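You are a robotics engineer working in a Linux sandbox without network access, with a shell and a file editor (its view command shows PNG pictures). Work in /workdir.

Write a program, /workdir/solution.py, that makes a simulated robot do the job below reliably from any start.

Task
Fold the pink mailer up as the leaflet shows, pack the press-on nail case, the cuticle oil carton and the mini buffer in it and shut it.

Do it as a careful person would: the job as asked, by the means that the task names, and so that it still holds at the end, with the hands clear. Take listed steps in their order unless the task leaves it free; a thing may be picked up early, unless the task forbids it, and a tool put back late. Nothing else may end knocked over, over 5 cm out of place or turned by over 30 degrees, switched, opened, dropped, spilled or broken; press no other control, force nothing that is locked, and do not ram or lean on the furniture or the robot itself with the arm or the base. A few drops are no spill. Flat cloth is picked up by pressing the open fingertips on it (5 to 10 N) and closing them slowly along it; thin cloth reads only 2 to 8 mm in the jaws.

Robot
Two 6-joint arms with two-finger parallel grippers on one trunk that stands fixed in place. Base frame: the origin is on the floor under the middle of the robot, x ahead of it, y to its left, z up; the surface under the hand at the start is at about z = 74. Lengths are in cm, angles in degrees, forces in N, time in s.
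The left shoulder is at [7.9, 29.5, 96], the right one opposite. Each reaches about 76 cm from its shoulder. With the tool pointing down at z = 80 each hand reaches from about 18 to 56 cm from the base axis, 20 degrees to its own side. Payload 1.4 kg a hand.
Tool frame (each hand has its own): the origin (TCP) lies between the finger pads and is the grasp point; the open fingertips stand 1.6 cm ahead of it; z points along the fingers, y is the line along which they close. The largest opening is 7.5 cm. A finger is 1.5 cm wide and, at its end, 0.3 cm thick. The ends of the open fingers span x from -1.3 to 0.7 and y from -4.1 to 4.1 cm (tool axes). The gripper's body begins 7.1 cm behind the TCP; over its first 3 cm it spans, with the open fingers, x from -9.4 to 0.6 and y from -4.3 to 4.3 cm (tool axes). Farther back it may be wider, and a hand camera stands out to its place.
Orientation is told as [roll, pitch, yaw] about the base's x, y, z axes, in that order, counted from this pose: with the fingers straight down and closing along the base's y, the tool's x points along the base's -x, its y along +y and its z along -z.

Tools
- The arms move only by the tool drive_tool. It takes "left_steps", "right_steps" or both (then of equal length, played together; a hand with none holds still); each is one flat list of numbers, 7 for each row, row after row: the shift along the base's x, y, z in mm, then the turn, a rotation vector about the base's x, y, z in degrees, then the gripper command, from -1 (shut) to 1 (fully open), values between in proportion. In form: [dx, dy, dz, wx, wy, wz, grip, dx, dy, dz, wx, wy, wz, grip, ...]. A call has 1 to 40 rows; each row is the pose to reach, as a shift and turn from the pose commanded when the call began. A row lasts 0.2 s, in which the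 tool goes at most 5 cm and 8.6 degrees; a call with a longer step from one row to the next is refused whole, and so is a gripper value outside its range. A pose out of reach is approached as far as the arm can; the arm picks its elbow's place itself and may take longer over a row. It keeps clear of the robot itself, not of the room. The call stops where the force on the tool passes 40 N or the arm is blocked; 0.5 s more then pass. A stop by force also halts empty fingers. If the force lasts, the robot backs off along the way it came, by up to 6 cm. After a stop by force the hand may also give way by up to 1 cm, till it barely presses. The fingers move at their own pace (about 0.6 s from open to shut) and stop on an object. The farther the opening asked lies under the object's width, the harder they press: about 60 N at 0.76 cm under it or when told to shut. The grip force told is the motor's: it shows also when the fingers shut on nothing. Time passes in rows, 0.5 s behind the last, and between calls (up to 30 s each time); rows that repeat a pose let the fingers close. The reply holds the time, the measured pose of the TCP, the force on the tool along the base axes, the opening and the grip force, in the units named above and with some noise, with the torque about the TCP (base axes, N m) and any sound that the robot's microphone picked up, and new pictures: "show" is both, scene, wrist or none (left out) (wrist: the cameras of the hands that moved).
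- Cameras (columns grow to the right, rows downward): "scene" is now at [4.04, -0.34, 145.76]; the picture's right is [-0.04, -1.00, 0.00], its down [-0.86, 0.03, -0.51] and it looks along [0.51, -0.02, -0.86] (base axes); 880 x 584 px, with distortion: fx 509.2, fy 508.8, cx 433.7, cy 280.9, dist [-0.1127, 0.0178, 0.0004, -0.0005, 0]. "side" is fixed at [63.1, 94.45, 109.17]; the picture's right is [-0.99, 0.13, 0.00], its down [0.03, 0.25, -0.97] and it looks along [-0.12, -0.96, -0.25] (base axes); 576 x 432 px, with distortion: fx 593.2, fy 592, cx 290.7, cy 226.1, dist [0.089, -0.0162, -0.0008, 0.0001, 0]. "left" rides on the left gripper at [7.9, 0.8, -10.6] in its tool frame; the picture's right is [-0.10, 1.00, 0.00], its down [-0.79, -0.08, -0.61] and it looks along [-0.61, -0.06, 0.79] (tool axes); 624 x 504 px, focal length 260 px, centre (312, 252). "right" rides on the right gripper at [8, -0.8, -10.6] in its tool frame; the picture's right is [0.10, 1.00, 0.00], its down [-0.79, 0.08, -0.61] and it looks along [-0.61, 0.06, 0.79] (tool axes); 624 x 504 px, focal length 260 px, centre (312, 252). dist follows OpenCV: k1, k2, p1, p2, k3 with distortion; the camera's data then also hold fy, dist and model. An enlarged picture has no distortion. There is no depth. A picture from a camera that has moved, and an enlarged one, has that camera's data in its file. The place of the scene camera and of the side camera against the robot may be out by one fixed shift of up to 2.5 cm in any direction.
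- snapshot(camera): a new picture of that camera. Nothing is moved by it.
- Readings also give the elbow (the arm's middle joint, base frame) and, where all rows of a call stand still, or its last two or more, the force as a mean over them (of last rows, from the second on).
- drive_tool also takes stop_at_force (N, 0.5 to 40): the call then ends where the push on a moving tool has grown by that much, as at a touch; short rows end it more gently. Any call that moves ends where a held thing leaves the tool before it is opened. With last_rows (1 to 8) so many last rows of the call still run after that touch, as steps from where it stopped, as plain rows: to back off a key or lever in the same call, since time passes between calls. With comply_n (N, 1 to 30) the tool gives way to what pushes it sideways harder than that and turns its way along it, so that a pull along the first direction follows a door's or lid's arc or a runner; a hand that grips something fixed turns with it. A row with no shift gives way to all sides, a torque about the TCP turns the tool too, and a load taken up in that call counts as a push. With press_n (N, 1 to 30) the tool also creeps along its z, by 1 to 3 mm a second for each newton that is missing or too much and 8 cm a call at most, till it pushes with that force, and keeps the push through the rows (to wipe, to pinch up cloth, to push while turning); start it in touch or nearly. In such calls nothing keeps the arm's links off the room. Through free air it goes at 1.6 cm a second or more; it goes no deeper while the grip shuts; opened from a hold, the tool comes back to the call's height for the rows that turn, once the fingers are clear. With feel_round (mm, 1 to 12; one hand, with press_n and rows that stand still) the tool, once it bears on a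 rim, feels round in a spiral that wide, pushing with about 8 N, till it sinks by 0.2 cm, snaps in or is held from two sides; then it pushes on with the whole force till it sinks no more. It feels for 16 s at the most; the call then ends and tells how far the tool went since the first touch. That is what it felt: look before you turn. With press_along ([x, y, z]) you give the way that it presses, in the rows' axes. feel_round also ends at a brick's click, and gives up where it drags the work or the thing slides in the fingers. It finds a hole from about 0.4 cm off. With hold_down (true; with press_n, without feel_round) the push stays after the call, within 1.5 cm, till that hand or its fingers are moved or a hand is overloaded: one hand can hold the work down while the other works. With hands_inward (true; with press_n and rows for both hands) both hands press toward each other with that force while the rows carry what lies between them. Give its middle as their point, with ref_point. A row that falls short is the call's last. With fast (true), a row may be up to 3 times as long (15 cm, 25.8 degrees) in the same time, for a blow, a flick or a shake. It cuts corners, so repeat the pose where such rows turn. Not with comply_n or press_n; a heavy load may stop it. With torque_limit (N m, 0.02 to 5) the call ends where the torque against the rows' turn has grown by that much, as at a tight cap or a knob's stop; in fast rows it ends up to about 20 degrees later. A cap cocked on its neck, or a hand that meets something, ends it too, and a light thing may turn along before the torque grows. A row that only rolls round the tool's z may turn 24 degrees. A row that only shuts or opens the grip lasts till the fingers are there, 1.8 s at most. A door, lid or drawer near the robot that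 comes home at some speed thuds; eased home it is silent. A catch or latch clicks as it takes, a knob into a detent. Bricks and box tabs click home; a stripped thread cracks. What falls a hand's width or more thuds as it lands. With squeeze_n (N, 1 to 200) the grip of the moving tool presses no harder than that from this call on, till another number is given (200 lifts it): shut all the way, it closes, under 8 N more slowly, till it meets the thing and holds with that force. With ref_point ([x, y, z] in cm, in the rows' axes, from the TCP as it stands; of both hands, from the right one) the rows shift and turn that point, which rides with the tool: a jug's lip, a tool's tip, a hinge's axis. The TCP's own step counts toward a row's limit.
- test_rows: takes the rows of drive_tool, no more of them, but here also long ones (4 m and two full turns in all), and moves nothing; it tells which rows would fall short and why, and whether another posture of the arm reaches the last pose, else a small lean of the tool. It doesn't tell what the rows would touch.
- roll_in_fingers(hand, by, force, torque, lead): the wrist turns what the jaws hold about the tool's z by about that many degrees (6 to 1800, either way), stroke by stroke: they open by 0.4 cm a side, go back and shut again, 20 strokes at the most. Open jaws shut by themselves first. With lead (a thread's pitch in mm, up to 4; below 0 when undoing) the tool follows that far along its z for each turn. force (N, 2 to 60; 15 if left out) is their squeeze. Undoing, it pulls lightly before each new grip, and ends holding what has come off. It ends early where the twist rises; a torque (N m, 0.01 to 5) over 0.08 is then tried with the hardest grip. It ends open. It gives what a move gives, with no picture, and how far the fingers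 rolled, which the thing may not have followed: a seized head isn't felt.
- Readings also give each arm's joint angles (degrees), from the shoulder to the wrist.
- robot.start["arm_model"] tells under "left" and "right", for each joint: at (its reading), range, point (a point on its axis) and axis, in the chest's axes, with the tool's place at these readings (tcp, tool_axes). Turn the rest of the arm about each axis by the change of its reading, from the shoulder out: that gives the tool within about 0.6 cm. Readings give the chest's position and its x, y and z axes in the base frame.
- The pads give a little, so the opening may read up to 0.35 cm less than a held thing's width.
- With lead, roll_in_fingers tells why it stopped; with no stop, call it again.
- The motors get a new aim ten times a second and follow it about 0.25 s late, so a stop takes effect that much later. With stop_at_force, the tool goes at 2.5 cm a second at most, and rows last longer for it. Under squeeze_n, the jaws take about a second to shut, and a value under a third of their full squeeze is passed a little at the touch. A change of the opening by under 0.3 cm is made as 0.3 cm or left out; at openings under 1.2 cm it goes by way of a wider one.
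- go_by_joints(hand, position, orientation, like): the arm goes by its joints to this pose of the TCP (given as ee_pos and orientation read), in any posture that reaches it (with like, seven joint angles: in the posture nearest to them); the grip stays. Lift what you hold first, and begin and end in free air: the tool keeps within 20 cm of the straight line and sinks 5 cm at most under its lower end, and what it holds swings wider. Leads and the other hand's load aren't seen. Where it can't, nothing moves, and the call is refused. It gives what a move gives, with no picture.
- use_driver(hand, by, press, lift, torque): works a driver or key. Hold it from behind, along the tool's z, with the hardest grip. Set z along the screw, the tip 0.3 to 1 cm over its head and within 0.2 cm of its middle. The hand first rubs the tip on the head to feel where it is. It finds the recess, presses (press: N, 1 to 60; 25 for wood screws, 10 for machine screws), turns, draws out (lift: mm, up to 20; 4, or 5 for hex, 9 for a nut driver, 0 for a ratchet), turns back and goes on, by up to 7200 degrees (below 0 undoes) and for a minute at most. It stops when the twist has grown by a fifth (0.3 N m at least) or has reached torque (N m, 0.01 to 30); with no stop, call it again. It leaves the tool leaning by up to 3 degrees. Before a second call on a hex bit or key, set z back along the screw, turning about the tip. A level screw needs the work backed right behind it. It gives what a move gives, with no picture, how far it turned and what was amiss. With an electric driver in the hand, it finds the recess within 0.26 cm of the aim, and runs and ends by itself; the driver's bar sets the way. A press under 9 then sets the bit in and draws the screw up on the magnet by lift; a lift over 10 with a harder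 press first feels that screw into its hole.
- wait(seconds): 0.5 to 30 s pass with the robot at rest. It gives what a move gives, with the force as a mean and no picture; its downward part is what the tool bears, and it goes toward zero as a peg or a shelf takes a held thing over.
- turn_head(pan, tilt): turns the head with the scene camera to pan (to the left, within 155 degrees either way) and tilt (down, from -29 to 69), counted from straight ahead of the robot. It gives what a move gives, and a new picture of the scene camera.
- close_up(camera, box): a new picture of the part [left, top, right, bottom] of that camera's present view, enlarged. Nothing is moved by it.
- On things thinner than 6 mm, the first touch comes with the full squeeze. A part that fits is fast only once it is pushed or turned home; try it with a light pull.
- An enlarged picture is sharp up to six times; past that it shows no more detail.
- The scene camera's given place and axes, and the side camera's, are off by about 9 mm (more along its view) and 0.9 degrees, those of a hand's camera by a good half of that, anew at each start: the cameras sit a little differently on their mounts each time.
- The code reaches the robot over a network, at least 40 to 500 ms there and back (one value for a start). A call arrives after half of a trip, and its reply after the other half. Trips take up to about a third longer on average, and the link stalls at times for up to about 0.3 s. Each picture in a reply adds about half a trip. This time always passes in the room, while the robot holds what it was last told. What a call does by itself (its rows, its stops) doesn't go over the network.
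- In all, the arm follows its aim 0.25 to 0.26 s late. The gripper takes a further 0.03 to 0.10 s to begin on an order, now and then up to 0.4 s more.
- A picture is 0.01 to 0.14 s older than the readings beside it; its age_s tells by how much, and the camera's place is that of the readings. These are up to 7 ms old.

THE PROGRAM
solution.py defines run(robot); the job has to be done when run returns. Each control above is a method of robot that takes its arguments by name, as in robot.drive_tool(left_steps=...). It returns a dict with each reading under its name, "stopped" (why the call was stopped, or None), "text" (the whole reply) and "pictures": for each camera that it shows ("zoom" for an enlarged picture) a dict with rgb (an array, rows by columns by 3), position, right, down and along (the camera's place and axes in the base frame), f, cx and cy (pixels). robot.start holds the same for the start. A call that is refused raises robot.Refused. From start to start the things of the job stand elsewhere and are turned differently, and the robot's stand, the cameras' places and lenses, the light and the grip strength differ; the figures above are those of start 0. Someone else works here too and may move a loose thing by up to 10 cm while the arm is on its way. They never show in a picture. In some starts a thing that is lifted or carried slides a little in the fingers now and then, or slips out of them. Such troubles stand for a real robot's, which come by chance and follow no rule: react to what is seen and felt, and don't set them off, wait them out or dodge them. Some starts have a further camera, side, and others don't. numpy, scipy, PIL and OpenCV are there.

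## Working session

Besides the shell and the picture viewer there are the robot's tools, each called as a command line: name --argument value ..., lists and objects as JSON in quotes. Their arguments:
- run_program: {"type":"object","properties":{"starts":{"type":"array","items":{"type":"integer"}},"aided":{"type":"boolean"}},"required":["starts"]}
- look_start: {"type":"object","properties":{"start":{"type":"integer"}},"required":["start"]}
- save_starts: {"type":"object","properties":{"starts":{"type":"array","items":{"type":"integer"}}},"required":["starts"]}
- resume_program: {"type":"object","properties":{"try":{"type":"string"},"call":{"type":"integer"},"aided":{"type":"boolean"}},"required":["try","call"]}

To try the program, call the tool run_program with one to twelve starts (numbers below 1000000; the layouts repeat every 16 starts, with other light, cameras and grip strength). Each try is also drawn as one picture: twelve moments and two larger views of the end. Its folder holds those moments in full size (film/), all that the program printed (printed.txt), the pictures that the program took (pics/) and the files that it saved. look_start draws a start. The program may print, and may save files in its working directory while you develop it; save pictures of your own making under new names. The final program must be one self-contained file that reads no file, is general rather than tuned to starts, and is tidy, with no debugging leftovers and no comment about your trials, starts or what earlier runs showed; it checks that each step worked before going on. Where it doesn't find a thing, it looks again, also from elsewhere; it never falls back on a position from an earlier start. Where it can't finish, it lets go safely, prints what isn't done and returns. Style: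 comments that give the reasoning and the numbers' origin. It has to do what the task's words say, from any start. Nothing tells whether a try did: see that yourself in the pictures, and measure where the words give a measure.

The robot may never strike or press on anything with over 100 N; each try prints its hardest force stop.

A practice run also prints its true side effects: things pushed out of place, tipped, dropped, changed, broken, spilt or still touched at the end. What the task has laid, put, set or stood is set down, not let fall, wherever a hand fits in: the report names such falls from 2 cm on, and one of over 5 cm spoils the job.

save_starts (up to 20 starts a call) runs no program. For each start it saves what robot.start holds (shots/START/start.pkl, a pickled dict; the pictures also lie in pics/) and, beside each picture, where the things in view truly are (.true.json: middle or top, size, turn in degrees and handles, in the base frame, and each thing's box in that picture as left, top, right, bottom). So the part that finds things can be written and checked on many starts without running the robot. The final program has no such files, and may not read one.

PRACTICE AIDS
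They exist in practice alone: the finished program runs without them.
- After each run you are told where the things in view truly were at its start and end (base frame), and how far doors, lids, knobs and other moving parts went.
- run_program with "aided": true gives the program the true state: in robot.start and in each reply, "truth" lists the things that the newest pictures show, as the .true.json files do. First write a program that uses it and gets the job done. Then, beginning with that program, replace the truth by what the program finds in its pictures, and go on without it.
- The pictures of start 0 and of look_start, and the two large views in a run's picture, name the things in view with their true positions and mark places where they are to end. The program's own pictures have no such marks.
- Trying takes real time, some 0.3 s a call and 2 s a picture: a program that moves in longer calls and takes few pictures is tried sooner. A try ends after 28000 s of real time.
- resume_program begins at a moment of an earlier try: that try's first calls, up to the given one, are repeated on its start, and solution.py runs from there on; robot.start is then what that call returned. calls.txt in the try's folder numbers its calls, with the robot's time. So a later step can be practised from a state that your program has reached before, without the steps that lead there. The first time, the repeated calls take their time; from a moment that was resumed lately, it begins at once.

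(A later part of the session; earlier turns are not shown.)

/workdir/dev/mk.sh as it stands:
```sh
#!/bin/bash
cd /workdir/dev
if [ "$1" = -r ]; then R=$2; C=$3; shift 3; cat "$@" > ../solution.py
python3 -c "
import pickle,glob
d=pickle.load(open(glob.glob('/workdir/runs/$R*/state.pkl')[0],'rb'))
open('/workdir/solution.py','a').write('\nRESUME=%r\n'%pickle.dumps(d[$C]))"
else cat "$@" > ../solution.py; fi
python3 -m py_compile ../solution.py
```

```bash
cd /workdir/src; cat h_job.py i_fold.py z_debug.py x1.py x2.py lib.py mk.sh
```

```text
# ---------------------------------------------------------------- working with two hands

class Bench:
    """Both hands at the mailer: looking, getting about, and holding it down."""

    def __init__(self, robot):
        self.rig, self.space = Rig(robot), Space()
        self.hands = self.rig.hands
        self.mailer, self.held = None, None

    def balls(self, name, pad=0.0):
        hand = self.hands[name]
        X, r, _ = body(name, *hand.pose, hand.opening)
        return X, r + pad

    def hand_view(self, name):
        hand, picture = self.hands[name], self.rig.picture(name)
        p, R = hand.raw
        if hand.opening > 6 and len(hand.mounts) < 7:
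            hand.mounts += [d for d in [mount_error(picture, p, R, hand.opening)] if d is not None]
        place = picture['position'] + R @ np.median(hand.mounts or [np.zeros(3)], 0)
        picture = {**picture, 'position': hand.pose[0] + hand.turn @ (place - p),
                   **{k: hand.turn @ picture[k] for k in ('right', 'down', 'along')}}
        own = list(zip(*self.balls(name, 0.45)))[:len(BALLS) - 4]
        return View(picture, hand.pose[0], own + list(zip(*self.balls(OTHER[name], 1.3))))

    def look(self, name, **creases):
        """Put a hand's pose right by what its camera shows of the mailer, and measure creases."""
        hand, view = self.hands[name], self.hand_view(name)
        self.mailer, found, _ = fit(view, self.mailer, turn=2.5, shift=0.6, **creases)
        hand.shift, hand.turn = hand.shift + view.shift, view.turn @ hand.turn
        return found

    def travel(self, name, p, R, jaws, touching=()):
        hand = self.hands[name]
        for _ in range(2):
            slim = min(jaws, hand.jaws)
            poses, room = self.space.route(name, hand.aim, (p, R), slim, self.mailer, self.balls(OTHER[name]), touching)
            if room > -0.3 and self.rig.move(name, [Step(*pose, slim) for pose in poses] + [Step(jaws=jaws)], stride=3.5):
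                return
            if not self.held or self.held.hand == name:
                self.park(OTHER[name])
        raise Failed(f'the {name} hand found no free way')

    def park(self, name):
        if norm(self.hands[name].aim[0] - PARKED[name][0]) > 5:
            poses, _ = self.space.route(name, self.hands[name].aim, PARKED[name], WIDE, self.mailer, self.balls(OTHER[name]))
            self.rig.move(name, [Step(*pose) for pose in poses] + [Step(jaws=WIDE)], stride=3.5)

    def approach(self, plan):
        """Bring a hand to the first step of a plan. Its jaws stay open until its camera's mount is known."""
        step = plan.steps(self.mailer)[0]
        self.travel(plan.hand, step.p, step.R, WIDE if len(self.hands[plan.hand].mounts) < 3 else step.jaws)

    def hold(self, plan):
        self.approach(plan)
        self.look(plan.hand)
        if plan.way.touching == ('table',):
            self.touch_down(plan.hand, *plan.steps(self.mailer)[1:3])
        else:
            steps = self.grip(plan, plan.way.touching[0])
            self.rig.move(plan.hand, steps[1:], stride=0.8)
            self.mailer = steps[-1].mailer
            self.note('held', plan.hand)
        self.held = plan

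    def touch_down(self, name, over, pressing):
        """Meet the table at 2 cm a second, for a faster touch is a blow, and then press."""
        self.rig.move(name, [over])
        return (self.rig.move(name, [pressing._replace(push=-6 * UP)], stride=0.4)
                and self.rig.move(name, [pressing], stride=0.8))

    def feel_table(self, name, level=TABLE):
        """A fingertip that presses on something tells its own height better than the camera does."""
        hand = self.hands[name]
        p, R = hand.pose
        error = level - (p + fingertip(R, hand.opening, -UP) - corner_drop(R))[2]
        hand.shift = hand.shift + np.clip(error, -0.6, 0.6) * UP

    def let_go(self):
        if self.held:
            name, pinched, self.held = self.held.hand, self.held.way.touching != ('table',), None
            p, R = self.hands[name].pose
            if pinched:
                self.rig.move(name, [Step(p, R), Step(jaws=3)], rest=3)
                self.rig.go(name, p - 6 * R[:, 2])
            else:
                self.rig.move(name, [Step(p + 0.5 * UP, R), Step(p + 4 * UP)])

    def plan(self, ways, holds):
        self.space.skew = {name: hand.turn for name, hand in self.hands.items()}
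        plan = choose(self.space, self.mailer, ways, holds, self.held)
        if not plan or plan.room < 0:
            raise Failed('the hands have no room')
        return plan

    def prepare(self, ways, holds):
        """Choose how to do a piece of work, hold the mailer for it, and bring the working hand over its start."""
        plan = self.plan(ways, holds)
        old, new = self.held, plan.hold
        if not (old and new and (old.way, old.i, old.hand) == (new.way, new.i, new.hand)):
            self.let_go()
            self.park(plan.hand)
            if new:
                self.hold(new)
        self.approach(plan)
        return plan


class Folder(Bench):
    """Bending the creases."""

    def bent(self, **bends):
        self.mailer = self.mailer.but(**{name: np.sign(a) * springs_back_to(abs(a)) for name, a in bends.items()})

    def drag(self, goal):
        plan = self.prepare([press_on(list(product((-5, 0, 5), (-3, 3, 9))), 12, goal)], [])
        self.look(plan.hand)
        steps = plan.steps(self.mailer)
        self.touch_down(plan.hand, *steps[1:3])
        self.rig.move(plan.hand, steps[3:], stride=1.5)
        self.note('dragged', plan.hand)
        self.held, self.mailer = plan, steps[-1].mailer
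        self.let_go()
        self.look(plan.hand)

    def flip(self, name, holds, force=9):
        plan = self.prepare([flip_up(name, force)], holds)
        rig, side, out = self.rig, plan.hand, self.mailer.crease(name)[1]
        self.look(side)
        rig.move(side, plan.steps(self.mailer)[1:2])
        self.look(side)
        steps = plan.steps(self.mailer)
        rig.settle(side, steps[1], tries=1)
        rig.go(OTHER[side], push=-20 * UP + 0.5 * force * out)
        rig.move(side, steps[2:], stride=0.35)
        self.note('up', side, OTHER[side])
        rig.move(side, [Step(steps[-1].p + 4 * out), Step(steps[0].p + out + 2 * UP)])
        rig.go(OTHER[side], push=-20 * UP)
        self.bent(**{name: 50})
        self.look(side, **{name: 15})

    def beside_edge(self, plan):
        """Stand a finger on the table, or at the height of a raised edge, just outside that edge."""
        steps = plan.steps(self.mailer)
        self.rig.move(plan.hand, [steps[0], Step(steps[1].p + 0.8 * UP)])
        self.rig.move(plan.hand, steps[1:2], stride=0.35)
        if steps[1].push.any():
            self.feel_table(plan.hand)
            self.rig.move(plan.hand, [Step(steps[1].p + 0.1 * UP)])
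        return steps

    def get_under(self, way, holds):
        """One hand rocks the mailer back, the other puts a finger under a flat panel, and the first holds the base."""
        rig, plan = self.rig, self.plan([way], holds)
        side, other, start = plan.hand, plan.hold.hand, plan.steps(self.mailer)[2]
        rock = alone(self.space, self.mailer, rock_back(), other, body(side, start.p, start.R, WIDE)[:2], plan.hold.steps(self.mailer)[0].R)
        print('   rock', rock.room, rock.way.spot[rock.i])
        self.let_go()
        self.park(side)
        self.approach(rock)
        self.look(other, back=5, lid=8)
        self.approach(plan)
        self.look(side)
        steps, rocking = self.beside_edge(plan), rock.steps(self.mailer)
        rig.move(other, rocking[1:], stride=0.5)
        rig.settle(other, rocking[-1])
        self.note('rocked', side, other)
        rig.move(side, steps[2:3], stride=0.7)
        rig.settle(side, steps[2])
        self.note('in', side, other)
        rig.move(other, rocking[1::-1], stride=0.7)
        self.note('down', side, other)
        self.hold(plan.hold)
        self.note('held', side, other)
        self.mark('held')
        return plan, steps

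    def sweep(self, way, name, holds):
        rig = self.rig
        if self.mailer.angle[name] > 5:
            plan = self.prepare([way], holds)
            self.look(plan.hand, **{name: 8})
            steps = self.beside_edge(plan)
        else:
            plan, steps = self.get_under(way, holds)
        side = plan.hand
        rig.go(OTHER[side], push=-17 * UP + 4 * self.mailer.crease(name)[1])
        rig.move(side, steps[2:3], stride=0.35, rest=2)
        self.note('under', side)
        rig.follow(side, steps[2:])
        self.note('swept', side)
        self.bent(**{name: steps[-1].mailer.angle[name]})
        # Back the way it came, until the panel has stopped following.
        back = [Step(step.p, step.R) for step in steps[-2:1:-1] if step.mailer.angle[name] > self.mailer.angle[name] - 15]
        rig.move(side, back + [Step(back[-1].p + 4 * self.mailer.across(name)[0])])
        self.look(side, **{name: 12})

    def back_wall(self, bend):
        plan = self.prepare([z_fold(bend, wing, lid) for wing in (80, 65) for lid in (35, 50)], [BY_BACK])
        rig, side = self.rig, plan.hand
        self.look(side, wingR=8)
        steps = plan.steps(self.mailer)
        rig.move(side, steps[:2])
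        rig.settle(side, steps[1])
        rig.go(side, jaws=0)
        self.note('pinched', side)
        self.mark('pinched')
        # From here on the path is that of the spot and the turn at which the jaws did close.
        (p, R), (Q, t) = self.hands[side].pose, self.mailer.frame('wingR')
        turn, spot = Q.T @ R, ((p + TIP * R[:, 2] - t) @ Q)[:2]
        steps = list(plan.way.steps(self.mailer, turn, spot))[2:]
        rig.go(OTHER[side], push=-21 * UP + 5 * self.mailer.v)
        for step in steps[1:-1]:
            rig.move(side, [step], stride=0.8)
            self.trace(side, step, 0, 0)
        rig.follow(side, steps[-2:])
        self.note('carried', side, OTHER[side])
        self.bent(back=bend, lid=steps[-1].mailer.angle['lid'])
        p, R = pinch(self.mailer, 'wingR', turn, spot)
        rig.move(side, [steps[-2]._replace(push=ZERO), Step(p, R)], stride=1.5)
        rig.go(side, jaws=3.5)
        rig.go(side, p - 6 * R[:, 2])
        self.look(side, back=8, lid=12, wingR=10)

    def grip(self, plan, name):
        """Close on a panel. Gives the rest of the plan's steps for the spot and the turn at which the jaws did close."""
        rig, side, steps = self.rig, plan.hand, plan.steps(self.mailer)
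        rig.move(side, steps[:2])
        rig.settle(side, steps[1])
        rig.go(side, jaws=0)
        self.note('pinched', side)
        (p, R), (Q, t) = self.hands[side].pose, self.mailer.frame(name)
        return list(plan.way.steps(self.mailer, Q.T @ R, ((p + TIP * R[:, 2] - t) @ Q)[:2]))[2:]

    def swing(self, name, bend, holds):
        plan = self.prepare([swing_in(name, bend)], holds)
        rig, side, wall = self.rig, plan.hand, PANELS[name][0]
        self.look(side, **{name: 8, wall: 4})
        steps = plan.steps(self.mailer)
        rig.move(side, steps[:2], stride=1.5)
        rig.follow(side, steps[1:], pace=1.8, most=2)
        self.note('swung', side)
        self.bent(**{name: bend})
        back = [Step(step.p) for step in steps[-2:1:-1] if step.mailer.angle[name] > self.mailer.angle[name] - 30]
        rig.move(side, back + [Step(back[-1].p + 5 * UP)], stride=1.5)
        self.look(side, **{name: 12, wall: 4})


    def side_wall(self, side, holds):
        plan = self.prepare([roll_over(side)], holds)
        rig, name, other = self.rig, plan.hand, self.hands[OTHER[plan.hand]]
        self.look(name)
        steps = plan.steps(self.mailer)
        rig.move(name, steps[:2], stride=1.2)
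        (p, R), Q, pivot = other.aim, rot(-SIGN[side] * self.mailer.v, 8), self.mailer.at(-SIGN[side] * 9.82, 0)
        rig.go(other.name, pivot + Q @ (p - pivot), Q @ R, push=-5 * UP, stride=1)
        self.note('lifted', name, other.name)
        rig.move(name, steps[2:3], stride=0.7)
        rig.settle(name, steps[2])
        rig.go(other.name, p, R, push=-10 * UP, stride=0.7)
        self.note('under', name, other.name)
        rig.follow(name, steps[2:-1], pace=2)
        self.note('over', name, other.name)
        self.mark('over')
        rig.move(name, [steps[-1]._replace(jaws=0)], stride=0.4, squeeze_n=30, rest=5)
        self.note('squeezed', name, other.name)
        rig.go(name, jaws=6.5, squeeze_n=200, rest=2)
        rig.go(name, steps[-1].p - 7 * steps[-1].R[:, 2])
        self.look(name, **{n + side: 8 for n in ('outer', 'top', 'inner')})


    def place(self, goal):
        plan = self.plan([take_wall('front', (0, -1), AT_FRONT.spot[:4], goal)], [])
        self.let_go()
        self.park(OTHER[plan.hand])
        self.hold(plan)
        self.let_go()
        self.look(plan.hand)


import pickle, time
np.set_printoptions(precision=1, suppress=True, linewidth=200)
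RESUME=None
SHORT={'fw':'front','bw':'back','lfe':'fearL','rfe':'fearR','lbe':'bearL','rbe':'bearR','low':'outerL','row':'outerR','lwt':'topL','rwt':'topR','liw':'innerL','riw':'innerR','l':'lid','llw':'wingL','rlw':'wingR','tf':'tuck'}
class Spy:
    def __init__(s,robot):
        s._r=robot; s.n=0; s.T={}; s.start=robot.start; s.Refused=robot.Refused; s.take(robot.start)
    def take(s,r):
        for t in r.get('truth',[]): s.T[t['name']]=t
    def __getattr__(s,k):
        f=getattr(s._r,k)
        def call(**kw):
            s.n+=1; r=f(**kw); s.take(r)
            ex=' / '.join(l for l in r['text'].split('\n') if not l.startswith(('t:','left_','right_','chest','head pan','left joints allow','right joints allow','picture','truth','stops so far')) and l.strip())
            if ex and k!='snapshot' and not ('press_n' in kw and len(ex)<0): print('   >>',s.n,ex[:230])
            return r
        return call
def holds_table():
    return {**{k:v for k,v in globals().items() if isinstance(v,Way)},**{k+n:w for k,v in globals().items() if isinstance(v,dict) for n,w in v.items() if isinstance(w,Way)}}
class Debug:
    TRUTH=True; PICS=True
    def __init__(s,robot):
        st=pickle.loads(RESUME) if RESUME else None
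        if st: robot.start.update({k:v for k,v in st['reply'].items() if k not in robot.start})
        s.spy=Spy(robot); super().__init__(s.spy); s.log={}; s.old={}; s.t0=time.time(); s.rig.trace=s.trace
        if st:
            s.spy.n=st['n']; s.spy.T={**st['T'],**s.spy.T}
            for h in HANDS: s.hands[h].__dict__.update(st['hands'][h])
            s.mailer=Mailer(*st['mailer'][:2],**st['mailer'][2]); s.old=dict(s.mailer.angle)
            if st['held']: s.held=Plan(holds_table().get(st['held'][0]) or take_wall('front',(0,1),[(0,0)]),*st['held'][1:],None,1,0)
            for k,v in st.get('more',{}).items(): setattr(s,k,v)
            s.space.things=[globals()[c].__new__(globals()[c]) for c,d in st.get('things',[])]
            for t,(c,d) in zip(s.space.things,st.get('things',[])): t.__dict__.update(d)
    def true(s):
        T=s.spy.T; m=T['pink mailer']
        return Mailer(m['centre'],m['yaw'],**{SHORT[''.join(w[0] for w in n.split()[2:])]:t['now'] for n,t in T.items() if 'now' in t and n.startswith('pink mailer')})
    def mark(s,tag=''):
        M=s.mailer; names={id(v):k for k,v in holds_table().items()}
        s.log[s.spy.n]=pickle.dumps(dict(n=s.spy.n,T=s.spy.T,hands={h:dict(s.hands[h].__dict__) for h in HANDS},mailer=(M.centre,M.yaw,M.angle),
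            held=s.held and (names.get(id(s.held.way)),s.held.i,s.held.hand),things=[(type(t).__name__,t.__dict__) for t in s.space.things],
            more={k:v for k,v in s.__dict__.items() if isinstance(v,(int,float,str,np.ndarray)) and k not in ('t0','TRACE')},
            reply={h+k:v for h in HANDS for k,v in (('_ee_pos',s.hands[h].raw[0]),('_orientation',(0,0,0)),('_opening',0),('_ft_force',(0,0,0)))}))
        pickle.dump(s.log,open('state.pkl','wb')); print(f'== MARK {s.spy.n} {tag} ({time.time()-s.t0:.0f}s)')
    def changes(s):
        M=s.true(); d={k:round(v) for k,v in M.angle.items() if abs(v-s.old.get(k,0))>1.5}; s.old.update(d); t=s.spy.T['pink mailer']['tilt']
        return f"{M.centre[:2]}{M.yaw:.0f}{f' TILT {t}' if t else ''} "+' '.join(f'{k}={v}' for k,v in d.items())
    def note(s,tag,*hs):
        if s.PICS: s.rig.picture('scene')
        M=s.true()
        print(' ',s.spy.n,tag,s.changes(),*[f"{h[0]}{M.local(s.tip(h))} o{s.hands[h].opening} F{(s.hands[h].force@M.R).round()}" for h in hs])
    TRACE=False
    def trace(s,name,step,lag,extra):
        if not s.TRACE: return
        s.rig.picture(name); H=s.hands[name]; T=s.true(); k=[k for k in PANELS if abs(step.mailer.angle[k]-s.mailer.angle[k])>1 or abs(T.angle[k]-s.mailer.angle[k])>8]
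        t=s.spy.T['pink mailer']['tilt']; print('   ',*[f'{n[:2]}{step.mailer.angle[n]:.0f}/{T.angle[n]:.0f}' for n in k],f'T{t}' if t else '',f'l{lag:.1f} F'+','.join(f'{v:.0f}' for v in H.force@T.R))
    def tip(s,h):
        p,R=s.hands[h].pose; return p+fingertip(R,s.hands[h].opening,-UP)
    def draw(s,view,M):
        im=view.rgb[...,::-1].copy(); im[view.blind>0]//=2
        i,X,px,N,rim=view.edges(M)
        for p,r in zip(px,rim): cv2.circle(im,tuple(np.int32(p*16)),16,(0,140,0) if r else (200,0,0),-1,cv2.LINE_AA,4)
        cv2.imwrite(f'fit{s.spy.n:03d}.jpg',im)
    def look(s,name,**creases):
        if not s.TRUTH: return super().look(name,**creases)
        hand,view=s.hands[name],s.hand_view(name); s.mailer=s.true()
        M,found,left=fit(view,s.mailer,turn=2.5,shift=.6,**creases); s.draw(view,M)
        hand.shift,hand.turn=hand.shift+view.shift,view.turn@hand.turn
        if creases or found<.6: print(f'  {s.spy.n} look {name[0]} q{found:.2f} fix{hand.shift}{rotvec(hand.turn).round()}',*[f'{k}~{M.angle[k]:.0f}' for k in creases],s.changes())
        return found
    def travel(s,name,p,R,jaws,touching=()):
        room=s.space.route(name,s.hands[name].aim,(p,R),min(jaws,s.hands[name].jaws),s.mailer,s.balls(OTHER[name]),touching)[1]
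        if room<0.8: print(f'  {s.spy.n} route {name} room {room:.1f}')
        return super().travel(name,p,R,jaws,touching)
    def plan(s,ways,holds):
        plan=super().plan(ways,holds); M=s.mailer
        def say(pl):
            R=M.R.T@pl.steps(M)[-1].R; return f'{pl.hand} spot{pl.way.spot[pl.i]} z{R[:,2]} x{R[:,0]}'
        print(f'  {s.spy.n} PLAN room {plan.room:.1f}',say(plan),'| hold',plan.hold and say(plan.hold)); return plan
class Job(Debug,Folder): pass
def run(robot):
    j=Job(robot); j.TRACE=False; rig=j.rig; H=j.hands['left']; M=j.true()
    def n(t):
        rig.picture('left'); T=j.true(); print(t,[round(T.angle[k+'L'],1) for k in ('outer','top','inner')],T.local(j.tip('left')),H.opening,rig.reply.get('left_grasp_force'),(H.force@T.R).round())
    rig.call('close_up',camera='left',box=[200,150,420,330])
    p,R=H.pose
    rig.go('left',p,jaws=3,rest=3); n('open')
    rig.go('left',p-1.3*UP,jaws=3,rest=3,stride=.5); n('deep')
    rig.go('left',jaws=0,rest=5); n('shut')
    rig.call('close_up',camera='left',box=[200,150,420,330])
    p,R=H.aim; c=M.crease('outerL')[0]
    for a in (8,16,8,0):
        Q=rot(M.v,-a); rig.go('left',c+Q@(p-c),Q@R,rest=2); n(a)
    rig.go('left',jaws=6.5,rest=3); n('open')
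    rig.go('left',H.aim[0]-7*H.aim[1][:,2]); j.look('left',outerL=8,topL=8,innerL=8); j.mark('sideL')
class Job(Debug,Folder): pass
MID=press_on(list(product((-3,0,3),(-2,0,2))))
def trial(j,name,side,turn,spot,jaws,F,L,roll=0):
    rig=j.rig; H=j.hands[side]; M=j.mailer; R=M.R@turn; out=M.crease(name)[1]; ax=np.cross(UP,out)
    e=M.on(name,spot)*(1,1,0)+TABLE*UP; line=[name]
    def at(a):
        Q=rot(ax,roll*a)@R; return e+L*(sin(a)*UP-(1-cos(a))*out)+corner_drop(Q)-fingertip(Q,jaws,out)+out*(0 if jaws else .3),Q
    p=at(0)[0]
    def say(tag):
        q,Q=H.pose; t=q+fingertip(Q,jaws,out)-corner_drop(Q)-e; a=j.true().angle[name]
        line.append(f"{tag}: w{a:.0f} d{t@out+L*(1-cos(a)):.1f},{t[2]-L*sin(a):.2f} L{np.degrees(np.arcsin(-Q[:,2]@out)):.0f} F{H.force@out:.0f},{H.force[2]:.0f}")
    rig.move(side,[Step(p+out+2*UP,R,jaws),Step(p+out+.8*UP)],rest=2); j.look(side)
    rig.go(OTHER[side],push=-19*UP+5*out)
    rig.move(side,[Step(p+out,R,push=-4*UP),Step(p,R,push=-4*UP-F*out)],stride=.4); say('in')
    for a in (16,22,28,34,42,50,58):
        rig.go(side,*at(a),push=-F*out,stride=1,show='wrist'); say(a)
        if a>22 and j.true().angle[name]<a*.2: break
    rig.go(side,p+5*UP+1*out); print(' | '.join(line)); j.note('end',OTHER[side])
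def run(robot):
    j=Job(robot)
    trial(j,'front','left',turns((0,-1),(2,),(0,),(180,))[0][0],vec(-5,-12.2),0,12,6.3)
    j.mark('front')
    j.sweep(sweep_over('bearR',125,5.6,3.8),'bearR',[MID]) if 0 else 0
    if j.true().angle['front']>5:
        j.mailer=j.true(); j.sweep(sweep_over('front',160,19,4.7),'front',[ON_BASE])
import glob as _g, json, os, sys, time, pickle
for _f in sorted(_g.glob('/workdir/src/[a-p]_*.py')): exec(compile(open(_f).read(), _f, 'exec'))
np.set_printoptions(precision=2, suppress=True, linewidth=200)
def load(f):
    p=json.load(open(f[:-4]+'.json'))
    for k in ('position','right','down','along','dist'):
        if k in p: p[k]=vec(p[k])
    p['rgb']=cv2.imread(f)[...,::-1].copy(); return p
def sheet(ims,cols,w=None,out='/workdir/v/m.png'):
    sys.path.append('/workdir/dev'); from mont import mont; mont(ims,cols,w or ims[0].shape[1],out)
def why(S,M,way,top=3,hands=HANDS):
    steps=list(way.steps(M,way.turn,way.spot))
    for h in hands:
        rows=[]
        for i in range(len(way.turn)):
            c={}
            for k,st in enumerate(steps):
                X,r,m=body(h,st.p[i],st.R[i],st.jaws); q=ik(h,st.p[i],st.R[i])[0]; lim=np.minimum(q-RANGES[:,0],RANGES[:,1]-q)
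                d={('J%d'%(lim.argmin()+1) if lim.min()<=m+1e-6 else 'reach'):((m-3)/5,'')}
                off=np.maximum(CHEST[0]-X,X-CHEST[1])
                G={'chest':norm(np.maximum(off,0))+np.minimum(off.max(-1),0),'table':X[:,2]-TABLE+AT_WORK*('table' in way.touching)}
                G.update({'thing%d'%n:t.gap(X) for n,t in enumerate(S.things)})
                G.update({n:(st.mailer.gap(n,X)+AT_WORK*(n in way.touching)-r)*WORTH+r for n in PANELS if st.mailer.outline(n)[:,2].max()>TABLE+.5})
                for n,g in G.items(): b=(g-r).argmin(); d[n]=((g-r)[b],str(BALLS[b,:3].round()).replace('. ',' ') if b<len(BALLS) else 'arm')
                for n,(v,b) in d.items():
                    if n not in c or v<c[n][0]: c[n]=(v,k,b)
            w=sorted(c.items(),key=lambda e:e[1][0])[:3]; rows.append((w[0][1][0],i,w))
        for v,i,w in sorted(rows,key=lambda e:-e[0])[:top]:
            R=M.R.T@steps[1].R[i]; print('  ',h[0],i,'z',R[:,2].round(1),'x',R[:,0].round(1),way.spot[i],*[f'{n} {a:.1f}@{k}{b}' for n,(a,k,b) in w])
#!/bin/bash
# mk.sh [-r RUN CALL] extra files...   (core files a_..p_ are always included)
cd /workdir/src
R=; if [ "$1" = -r ]; then R=$2; C=$3; shift 3; fi
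cat [a-p]_*.py "$@" > ../solution.py
[ -n "$R" ] && python3 -c "
import pickle,glob
d=pickle.load(open(glob.glob('/workdir/runs/$R*/state.pkl')[0],'rb'))
open('/workdir/solution.py','a').write('\nRESUME=%r\n'%d[$C])"
python3 -m py_compile ../solution.py
```

```bash
cd /workdir/src; cat e_see.py; ls ../runs | tail -5; ls ../runs/079_start3 ../runs/079_start3/film; cat ../shots/3/pics/000_scene.true.json | head -c 5000
```

```text
# ---------------------------------------------------------------- seeing the mailer

def edge_samples(pitch=0.7):
    """Points along the blank's cut edges and creases: panel's number, place, direction, and 1 on a crease."""
    rows = []
    for k, (name, (parent, crease, out, outline)) in enumerate(PANELS.items()):
        for a, b in zip(vec(outline), np.roll(outline, -1, 0)):
            def along(point, way):
                return abs((a - point) @ way) + abs((b - point) @ way) < 0.02
            if not any(child[0] == name and along(*child[1:3]) for child in PANELS.values()):
                n = max(1, round(norm(b - a) / pitch))
                rows += [(k, *(a + (b - a) * (i + .5) / n), *unit(b - a), bool(parent) and along(crease, out)) for i in range(n)]
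    return vec(rows)


def carried_by(name):
    return {name}.union(*[carried_by(child) for child, panel in PANELS.items() if panel[0] == name])


SAMPLES = edge_samples()
MOVES_WITH = {name: np.isin(SAMPLES[:, 0], [list(PANELS).index(n) for n in carried_by(name)]) for name in PANELS}


def card_depth(mailer, eye, X):
    """Where the rays from the eye through X first meet card, as a share of the way to X (inf: nowhere)."""
    first = np.full(len(X), np.inf)
    for name, (N, offset) in SIDES.items():
        R, t = mailer.frame(name)
        start, rays = (eye - t) @ R, (X - eye) @ R
        k = (np.sign(start[2]) * CARD / 2 - start[2]) / (rays[:, 2] + 1e-9)
        hit = (k > 0) & ((start[:2] + k[:, None] * rays[:, :2]) @ N > offset).all(1)
        first = np.where(hit, np.minimum(first, k), first)
    return first


def colours(rgb, blur=0.9):
    """Pinkness, yellowness and lightness. As logarithms they change by a mere constant with light and colour cast."""
    r, g, b = np.moveaxis(np.log(cv2.GaussianBlur(rgb.astype(np.float32), (0, 0), blur) + 12), -1, 0)
    return r + b - 2 * g, r - b, (r + g + b) / 3


class View:
    """A picture made ready for fitting. turn (about the pivot) and shift put its camera's place right."""

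    def __init__(self, picture, pivot=None, balls=()):
        self.given, self.rgb = picture, picture['rgb']
        self.pivot = picture['position'] if pivot is None else pivot
        self.turn, self.shift = np.eye(3), np.zeros(3)
        self.pink, _, self.light = colours(self.rgb)
        self.blind = np.zeros_like(self.pink)
        ring = np.outer(cos(np.arange(0, 360, 30)), picture['right']) + np.outer(sin(np.arange(0, 360, 30)), picture['down'])
        for X, r in balls:
            ray = X - picture['position']
            if ray @ picture['along'] > max(0.45 * norm(ray), r):
                cv2.fillConvexPoly(self.blind, np.int32(project(picture, X + 1.15 * r * ring)), 1)

    @property
    def camera(self):
        return {**self.given, 'position': self.pivot + self.turn @ (self.given['position'] - self.pivot) + self.shift,
                **{k: self.turn @ self.given[k] for k in ('right', 'down', 'along')}}

    def edges(self, mailer):
        """The model's edges in sight: sample, place, pixel, normal in the picture (off the card), and if on the outline."""
        cam = self.camera
        eye, (X, T) = cam['position'], np.zeros((2, len(SAMPLES), 3))
        for k, name in enumerate(PANELS):
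            (R, t), i = mailer.frame(name), SAMPLES[:, 0] == k
            X[i] = t + SAMPLES[i, 1:3] @ R[:, :2].T + R[:, 2] * np.sign((eye - t) @ R[:, 2]) * CARD / 2
            T[i] = SAMPLES[i, 3:5] @ R[:, :2].T
        px = project(cam, X)
        i = np.flatnonzero((unit(X - eye) @ cam['along'] > 0.45) & (px > 4).all(1) & (px + 5 < self.pink.shape[::-1]).all(1))
        X, T, px = X[i], T[i], px[i]
        side = unit(np.cross(X - eye, T))
        here, one, other = card_depth(mailer, eye, np.r_[X, X + side * .45, X - side * .45]).reshape(3, -1)
        seen = (here > 1 - 0.35 / norm(X - eye)) & np.isfinite(np.minimum(one, other))
        side *= np.where(np.isfinite(other), 1, -1)[:, None]
        N = unit((project(cam, X + T * .1) - px)[:, ::-1] * (-1, 1))
        N *= np.sign(dot(project(cam, X + side * .1) - px, N))[:, None]
        return i[seen], X[seen], px[seen], N[seen], np.isinf(np.maximum(one, other))[seen]

    def evidence(self, px, N, rim, reach, step, half):
        """How much like the expected edge the picture looks (0 to 1) at each offset along the normals; nan where hidden."""
        k = max(2, round(half / step))
        offsets = np.arange(-reach - k, reach + k + 1) * step

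        def profile(image, slides=(-.7, 0, .7), border=cv2.BORDER_REPLICATE):
            lines = [px[:, None] + N[:, None] * offsets[:, None] + N[:, None, ::-1] * (-s * k * step, s * k * step) for s in slides]
            return np.mean([cv2.remap(image, np.float32(m), None, cv2.INTER_LINEAR, borderMode=border, borderValue=1) for m in lines], 0)

        def change(values, by):
            return values[:, k - by:len(offsets) - k - by] - values[:, k + by:len(offsets) - k + by]
        pink, light = profile(self.pink), profile(self.light)
        # The outline is where the pink ends; an edge in front of other card is a step or a dark line in the lightness.
        furrow = (light[:, :-2 * k] + light[:, 2 * k:]) / 2 - light[:, k:-k]
        line = np.maximum(np.abs(change(light, 1)) / .16, furrow / .08) * (np.abs(change(pink, k)) < .25)
        strength = np.maximum(np.where(rim[:, None], change(pink, k // 2) / .09, line), 0) ** 2
        likeness = strength / (1 + strength) * np.where(rim, 1, .6)[:, None]
        return np.where(profile(self.blind, (0,), cv2.BORDER_CONSTANT)[:, k:-k] < .01, likeness, np.nan)


def best_offsets(J, likeness, prior, wide, rng):
    """The changes z (in units of their spread) that bring the edges, which move by J z, onto what looks like them."""
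    n, rows, z = likeness.shape[1] // 2, np.arange(len(J)), np.zeros(J.shape[1])
    cover = np.eye(len(z))
    for blur in (6, 5, 4, 3, 2.5, 2) if wide else ():
        soft = cv2.GaussianBlur(cv2.dilate(np.float32(likeness), np.ones((1, int(blur) * 2 - 1))), (31, 1), blur / 1.5)
        soft, Z = np.pad(soft, ((0, 0), (1, 1)), constant_values=.1), rng.multivariate_normal(z, cover, 1500)
        score = soft[rows, np.clip(np.rint(Z @ J.T) + n + 1, 0, 2 * n + 2).astype(int)].sum(1) - 1.5 * dot(Z + prior, Z + prior)
        best = Z[np.argsort(-score)[:60]]
        z, cover = best.mean(0), np.cov(best.T) * 1.3 + 1e-4 * np.eye(len(z))
    offsets = np.arange(-n, n + 1)
    for width in np.geomspace(min(6, n / 2.5), 1.5, 8):
        near = np.exp(-.5 * ((offsets - (J @ z)[:, None]) / width) ** 2)
        pull = near * likeness ** 2
        aim = pull @ offsets / (pull.sum(1) + 1e-9)
        weight = pull.sum(1) / (pull.sum(1) + 0.05 * near.sum(1) + 1e-9) / (4 * max(width, 2) ** 2)
        H = J.T @ (J * weight[:, None]) + np.eye(len(z))
        z = np.linalg.solve(H, J.T @ (weight * aim) - prior)
    return z, np.sqrt(np.diag(np.linalg.inv(H)))


def fit(view, mailer, turn=0, shift=0, place=0, yaw=0, reach=2.5, **creases):
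    """Fit the camera, the base and the creases to a picture; the arguments tell how unsure each is.

    Gives the mailer, the share of its outline that was found, and how unsure the creases still are.
    """
    spread = vec([turn] * 3 + [shift] * 3 + [place] * 2 + [yaw] + list(creases.values())) + 1e-3
    total, rng = 0 * spread, np.random.default_rng(0)
    for search in (reach, 1.0, 0.4):
        i, X, px, N, rim = view.edges(mailer)
        if len(i) < 12:
            return mailer, 0.0, creases
        cam = view.camera
        scale = cam['f'] / np.median((X - cam['position']) @ cam['along'])
        step = max(0.6, 0.06 * scale)
        n = int(search * scale / step) + 2
        likeness = view.evidence(px, N, rim, n, step, 0.25 * scale)
        G = np.stack([dot(project(cam, X + e * .05) - px, N) / .05 for e in np.eye(3)], 1) / step

        def about(point):
            return np.radians(np.cross(X - point, G))
        J = [-about(view.pivot + view.shift), -G, G[:, :2], about(mailer.centre)[:, 2:]]
        for name in creases:
            point, out, up = mailer.crease(name)
            J.append((about(point) @ np.cross(out, up) * MOVES_WITH[name][i])[:, None])
        J = np.hstack(J) * spread
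        z, left = best_offsets(J, np.nan_to_num(likeness, nan=.1), total / spread, search > 1.5, rng)
        d = z * spread
        total += d
        view.turn, view.shift = spin(d[:3]) @ view.turn, view.shift + d[3:6]
        mailer = mailer.moved(mailer.centre[:2] + d[6:8], mailer.yaw + d[8])
        mailer = mailer.but(**{name: mailer.angle[name] + a for name, a in zip(creases, d[9:])})
    found = likeness[np.arange(len(i)), np.clip(np.rint(J @ z) + n, 0, 2 * n).astype(int)][rim]
    return mailer, (found > .4).sum() / max(np.isfinite(found).sum(), 12), dict(zip(creases, (left * spread)[9:]))


def mount_error(picture, p, R, opening):
    """The shift of a hand's camera (tool axes) that puts the open fingertips where it shows them; None if unclear."""
    tips, found = p + vec([(0.6, s * (opening / 2 + .15), TIP) for s in (-1, 1)]) @ R.T, []
    red = cv2.GaussianBlur(picture['rgb'][..., 0].astype(np.float32), (0, 0), 0.7)
    for x, y in np.int32(project(picture, tips)):
        window = red[y - 30:y + 45, x - 30:x + 30]
        ground, finger = np.median(window[:8]), np.percentile(window, 5)
        dark = cv2.morphologyEx(np.uint8(window < .55 * finger + .45 * ground), cv2.MORPH_OPEN, np.ones((3, 3)))
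        n, labels = cv2.connectedComponents(dark)
        rows, columns = np.nonzero(labels == 1 + np.argmax(np.bincount(labels[-1], minlength=n + 1)[1:]))
        if ground < 1.7 * finger + 10 or len(rows) < 100 or rows.min() < 3 or (rows <= rows.min() + 3).sum() > 45:
            return None
        found.append((x - 30 + columns[rows <= rows.min() + 2].mean(), y - 30.5 + rows.min()))
    best = least_squares(lambda d: (project({**picture, 'position': picture['position'] + R @ d}, tips) - found).ravel(), np.zeros(3))
    return best.x if np.abs(best.fun).max() < 2.5 and norm(best.x) < 2 else None


075_start3
076_start3
077_start3
078_start3
079_start3
../runs/079_start3:
calls.txt
film
film.png
fit399.jpg
pics
printed.txt
solution.py
state.pkl

../runs/079_start3/film:
00_634s.png
01_634s.png
02_634s.png
03_642s.png
04_642s.png
05_642s.png
06_642s.png
07_642s.png
08_642s.png
09_661s.png
10_661s.png
11_661s.png
{"time_s": 0.0, "things": [{"name": "pink mailer", "centre": [39.0, -27.4, 74.1], "size": [19.6, 11.8, 0.3], "yaw": -127.0, "tilt": 0, "foot_top_z": [74.0, 74.3], "box": [497, 306, 618, 393]}, {"name": "press-on nail case", "centre": [49.9, 13.0, 75.2], "size": [8.5, 5.2, 1.6], "yaw": -179.0, "tilt": 0, "foot_top_z": [74.4, 76.0], "box": [326, 278, 356, 320]}, {"name": "pink mailer inside", "top": [39.3, -27.7, 74.3], "size": [15.2, 9.1], "yaw": -127.0}, {"name": "cuticle oil carton", "centre": [49.8, 20.2, 75.2], "size": [11.0, 1.8, 1.7], "yaw": -179.0, "tilt": 0, "foot_top_z": [74.4, 76.1], "box": [296, 275, 313, 328]}, {"name": "mini buffer", "centre": [49.7, 25.8, 75.2], "size": [7.5, 2.4, 1.6], "yaw": -179.0, "tilt": 0, "foot_top_z": [74.4, 76.0], "box": [266, 285, 285, 322]}, {"name": "pink mailer left front ear", "centre": [39.2, -12.4, 74.1], "handles":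 [[40.8, -11.0, 74.1]], "moves": "turns", "axis": [0.8, -0.61, 0.0], "pivot": [37.5, -14.3, 74.1], "now": -0.0, "shut_open": [90.0, 0.0], "box": [460, 325, 497, 363]}, {"name": "pink mailer front wall", "centre": [31.8, -21.9, 74.1], "moves": "turns", "axis": [0.61, 0.8, 0.0], "pivot": [34.3, -23.8, 74.1], "now": 0.0, "shut_open": [90.0, 0.0], "box": [481, 337, 593, 422]}, {"name": "pink mailer left outer wall", "centre": [46.8, -17.1, 74.1], "moves": "turns", "axis": [0.8, -0.61, 0.0], "pivot": [44.9, -19.6, 74.1], "now": -0.0, "shut_open": [90.0, 0.0], "box": [470, 309, 506, 337]}, {"name": "pink mailer left wall top", "centre": [49.0, -14.3, 74.1], "moves": "turns", "axis": [0.8, -0.61, 0.0], "pivot": [48.7, -14.6, 74.1], "now": 0.0, "shut_open": [90.0, 0.0], "box": [470, 304, 476, 316]}, {"name": "pink mailer right front ear", "centre": [24.5, -31.6, 74.1], "handles": [[23.6, -33.5, 74.1]], "moves": "turns", "axis": [-0.8, 0.61, 0.0], "pivot": [26.0, -29.4, 74.1], "now": -0.0, "shut_open": [90.0, 0.0], "box": [578, 391, 619, 430]}, {"name": "pink mailer left inner wall", "centre": [51.0, -11.6, 74.1], "handles": [[52.4, -9.7, 74.1]], "moves": "turns", "axis": [0.8, -0.61, 0.0], "pivot": [49.2, -14.0, 74.1], "now": 0.0, "shut_open": [90.0, 0.0], "box": [440, 287, 475, 310]}, {"name": "pink mailer right outer wall", "centre": [31.1, -37.8, 74.1], "moves": "turns", "axis": [-0.8, 0.61, 0.0], "pivot": [33.0, -35.2, 74.1], "now": -0.0, "shut_open": [90.0, 0.0], "box": [593, 340, 650, 413]}, {"name": "pink mailer left back ear", "centre": [53.4, -23.2, 74.1], "handles": [[54.3, -21.3, 74.1]], "moves": "turns", "axis": [0.8, -0.61, 0.0], "pivot": [52.0, -25.4, 74.1], "now": 0.0, "shut_open": [90.0, 0.0]}, {"name": "pink mailer back wall", "centre": [46.2, -32.9, 74.1], "moves":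 "turns", "axis": [-0.61, -0.8, 0.0], "pivot": [43.7, -31.0, 74.1], "now": -0.0, "shut_open": [90.0, 0.0], "box": [545, 272, 628, 340]}, {"name": "pink mailer right wall top", "centre": [29.0, -40.5, 74.1], "moves": "turns", "axis": [-0.8, 0.61, 0.0], "pivot": [29.2, -40.2, 74.1], "now": 0.0, "shut_open": [90.0, 0.0], "box": [628, 358, 652, 411]}, {"name": "pink mailer right inner wall", "centre": [26.9, -43.3, 74.1], "handles": [[25.5, -45.1, 74.1]], "moves": "turns", "axis": [-0.8, 0.61, 0.0], "pivot": [28.8, -40.8, 74.1], "now": 0.0, "shut_open": [90.0, 0.0], "box": [630, 359, 682, 429]}]}
```

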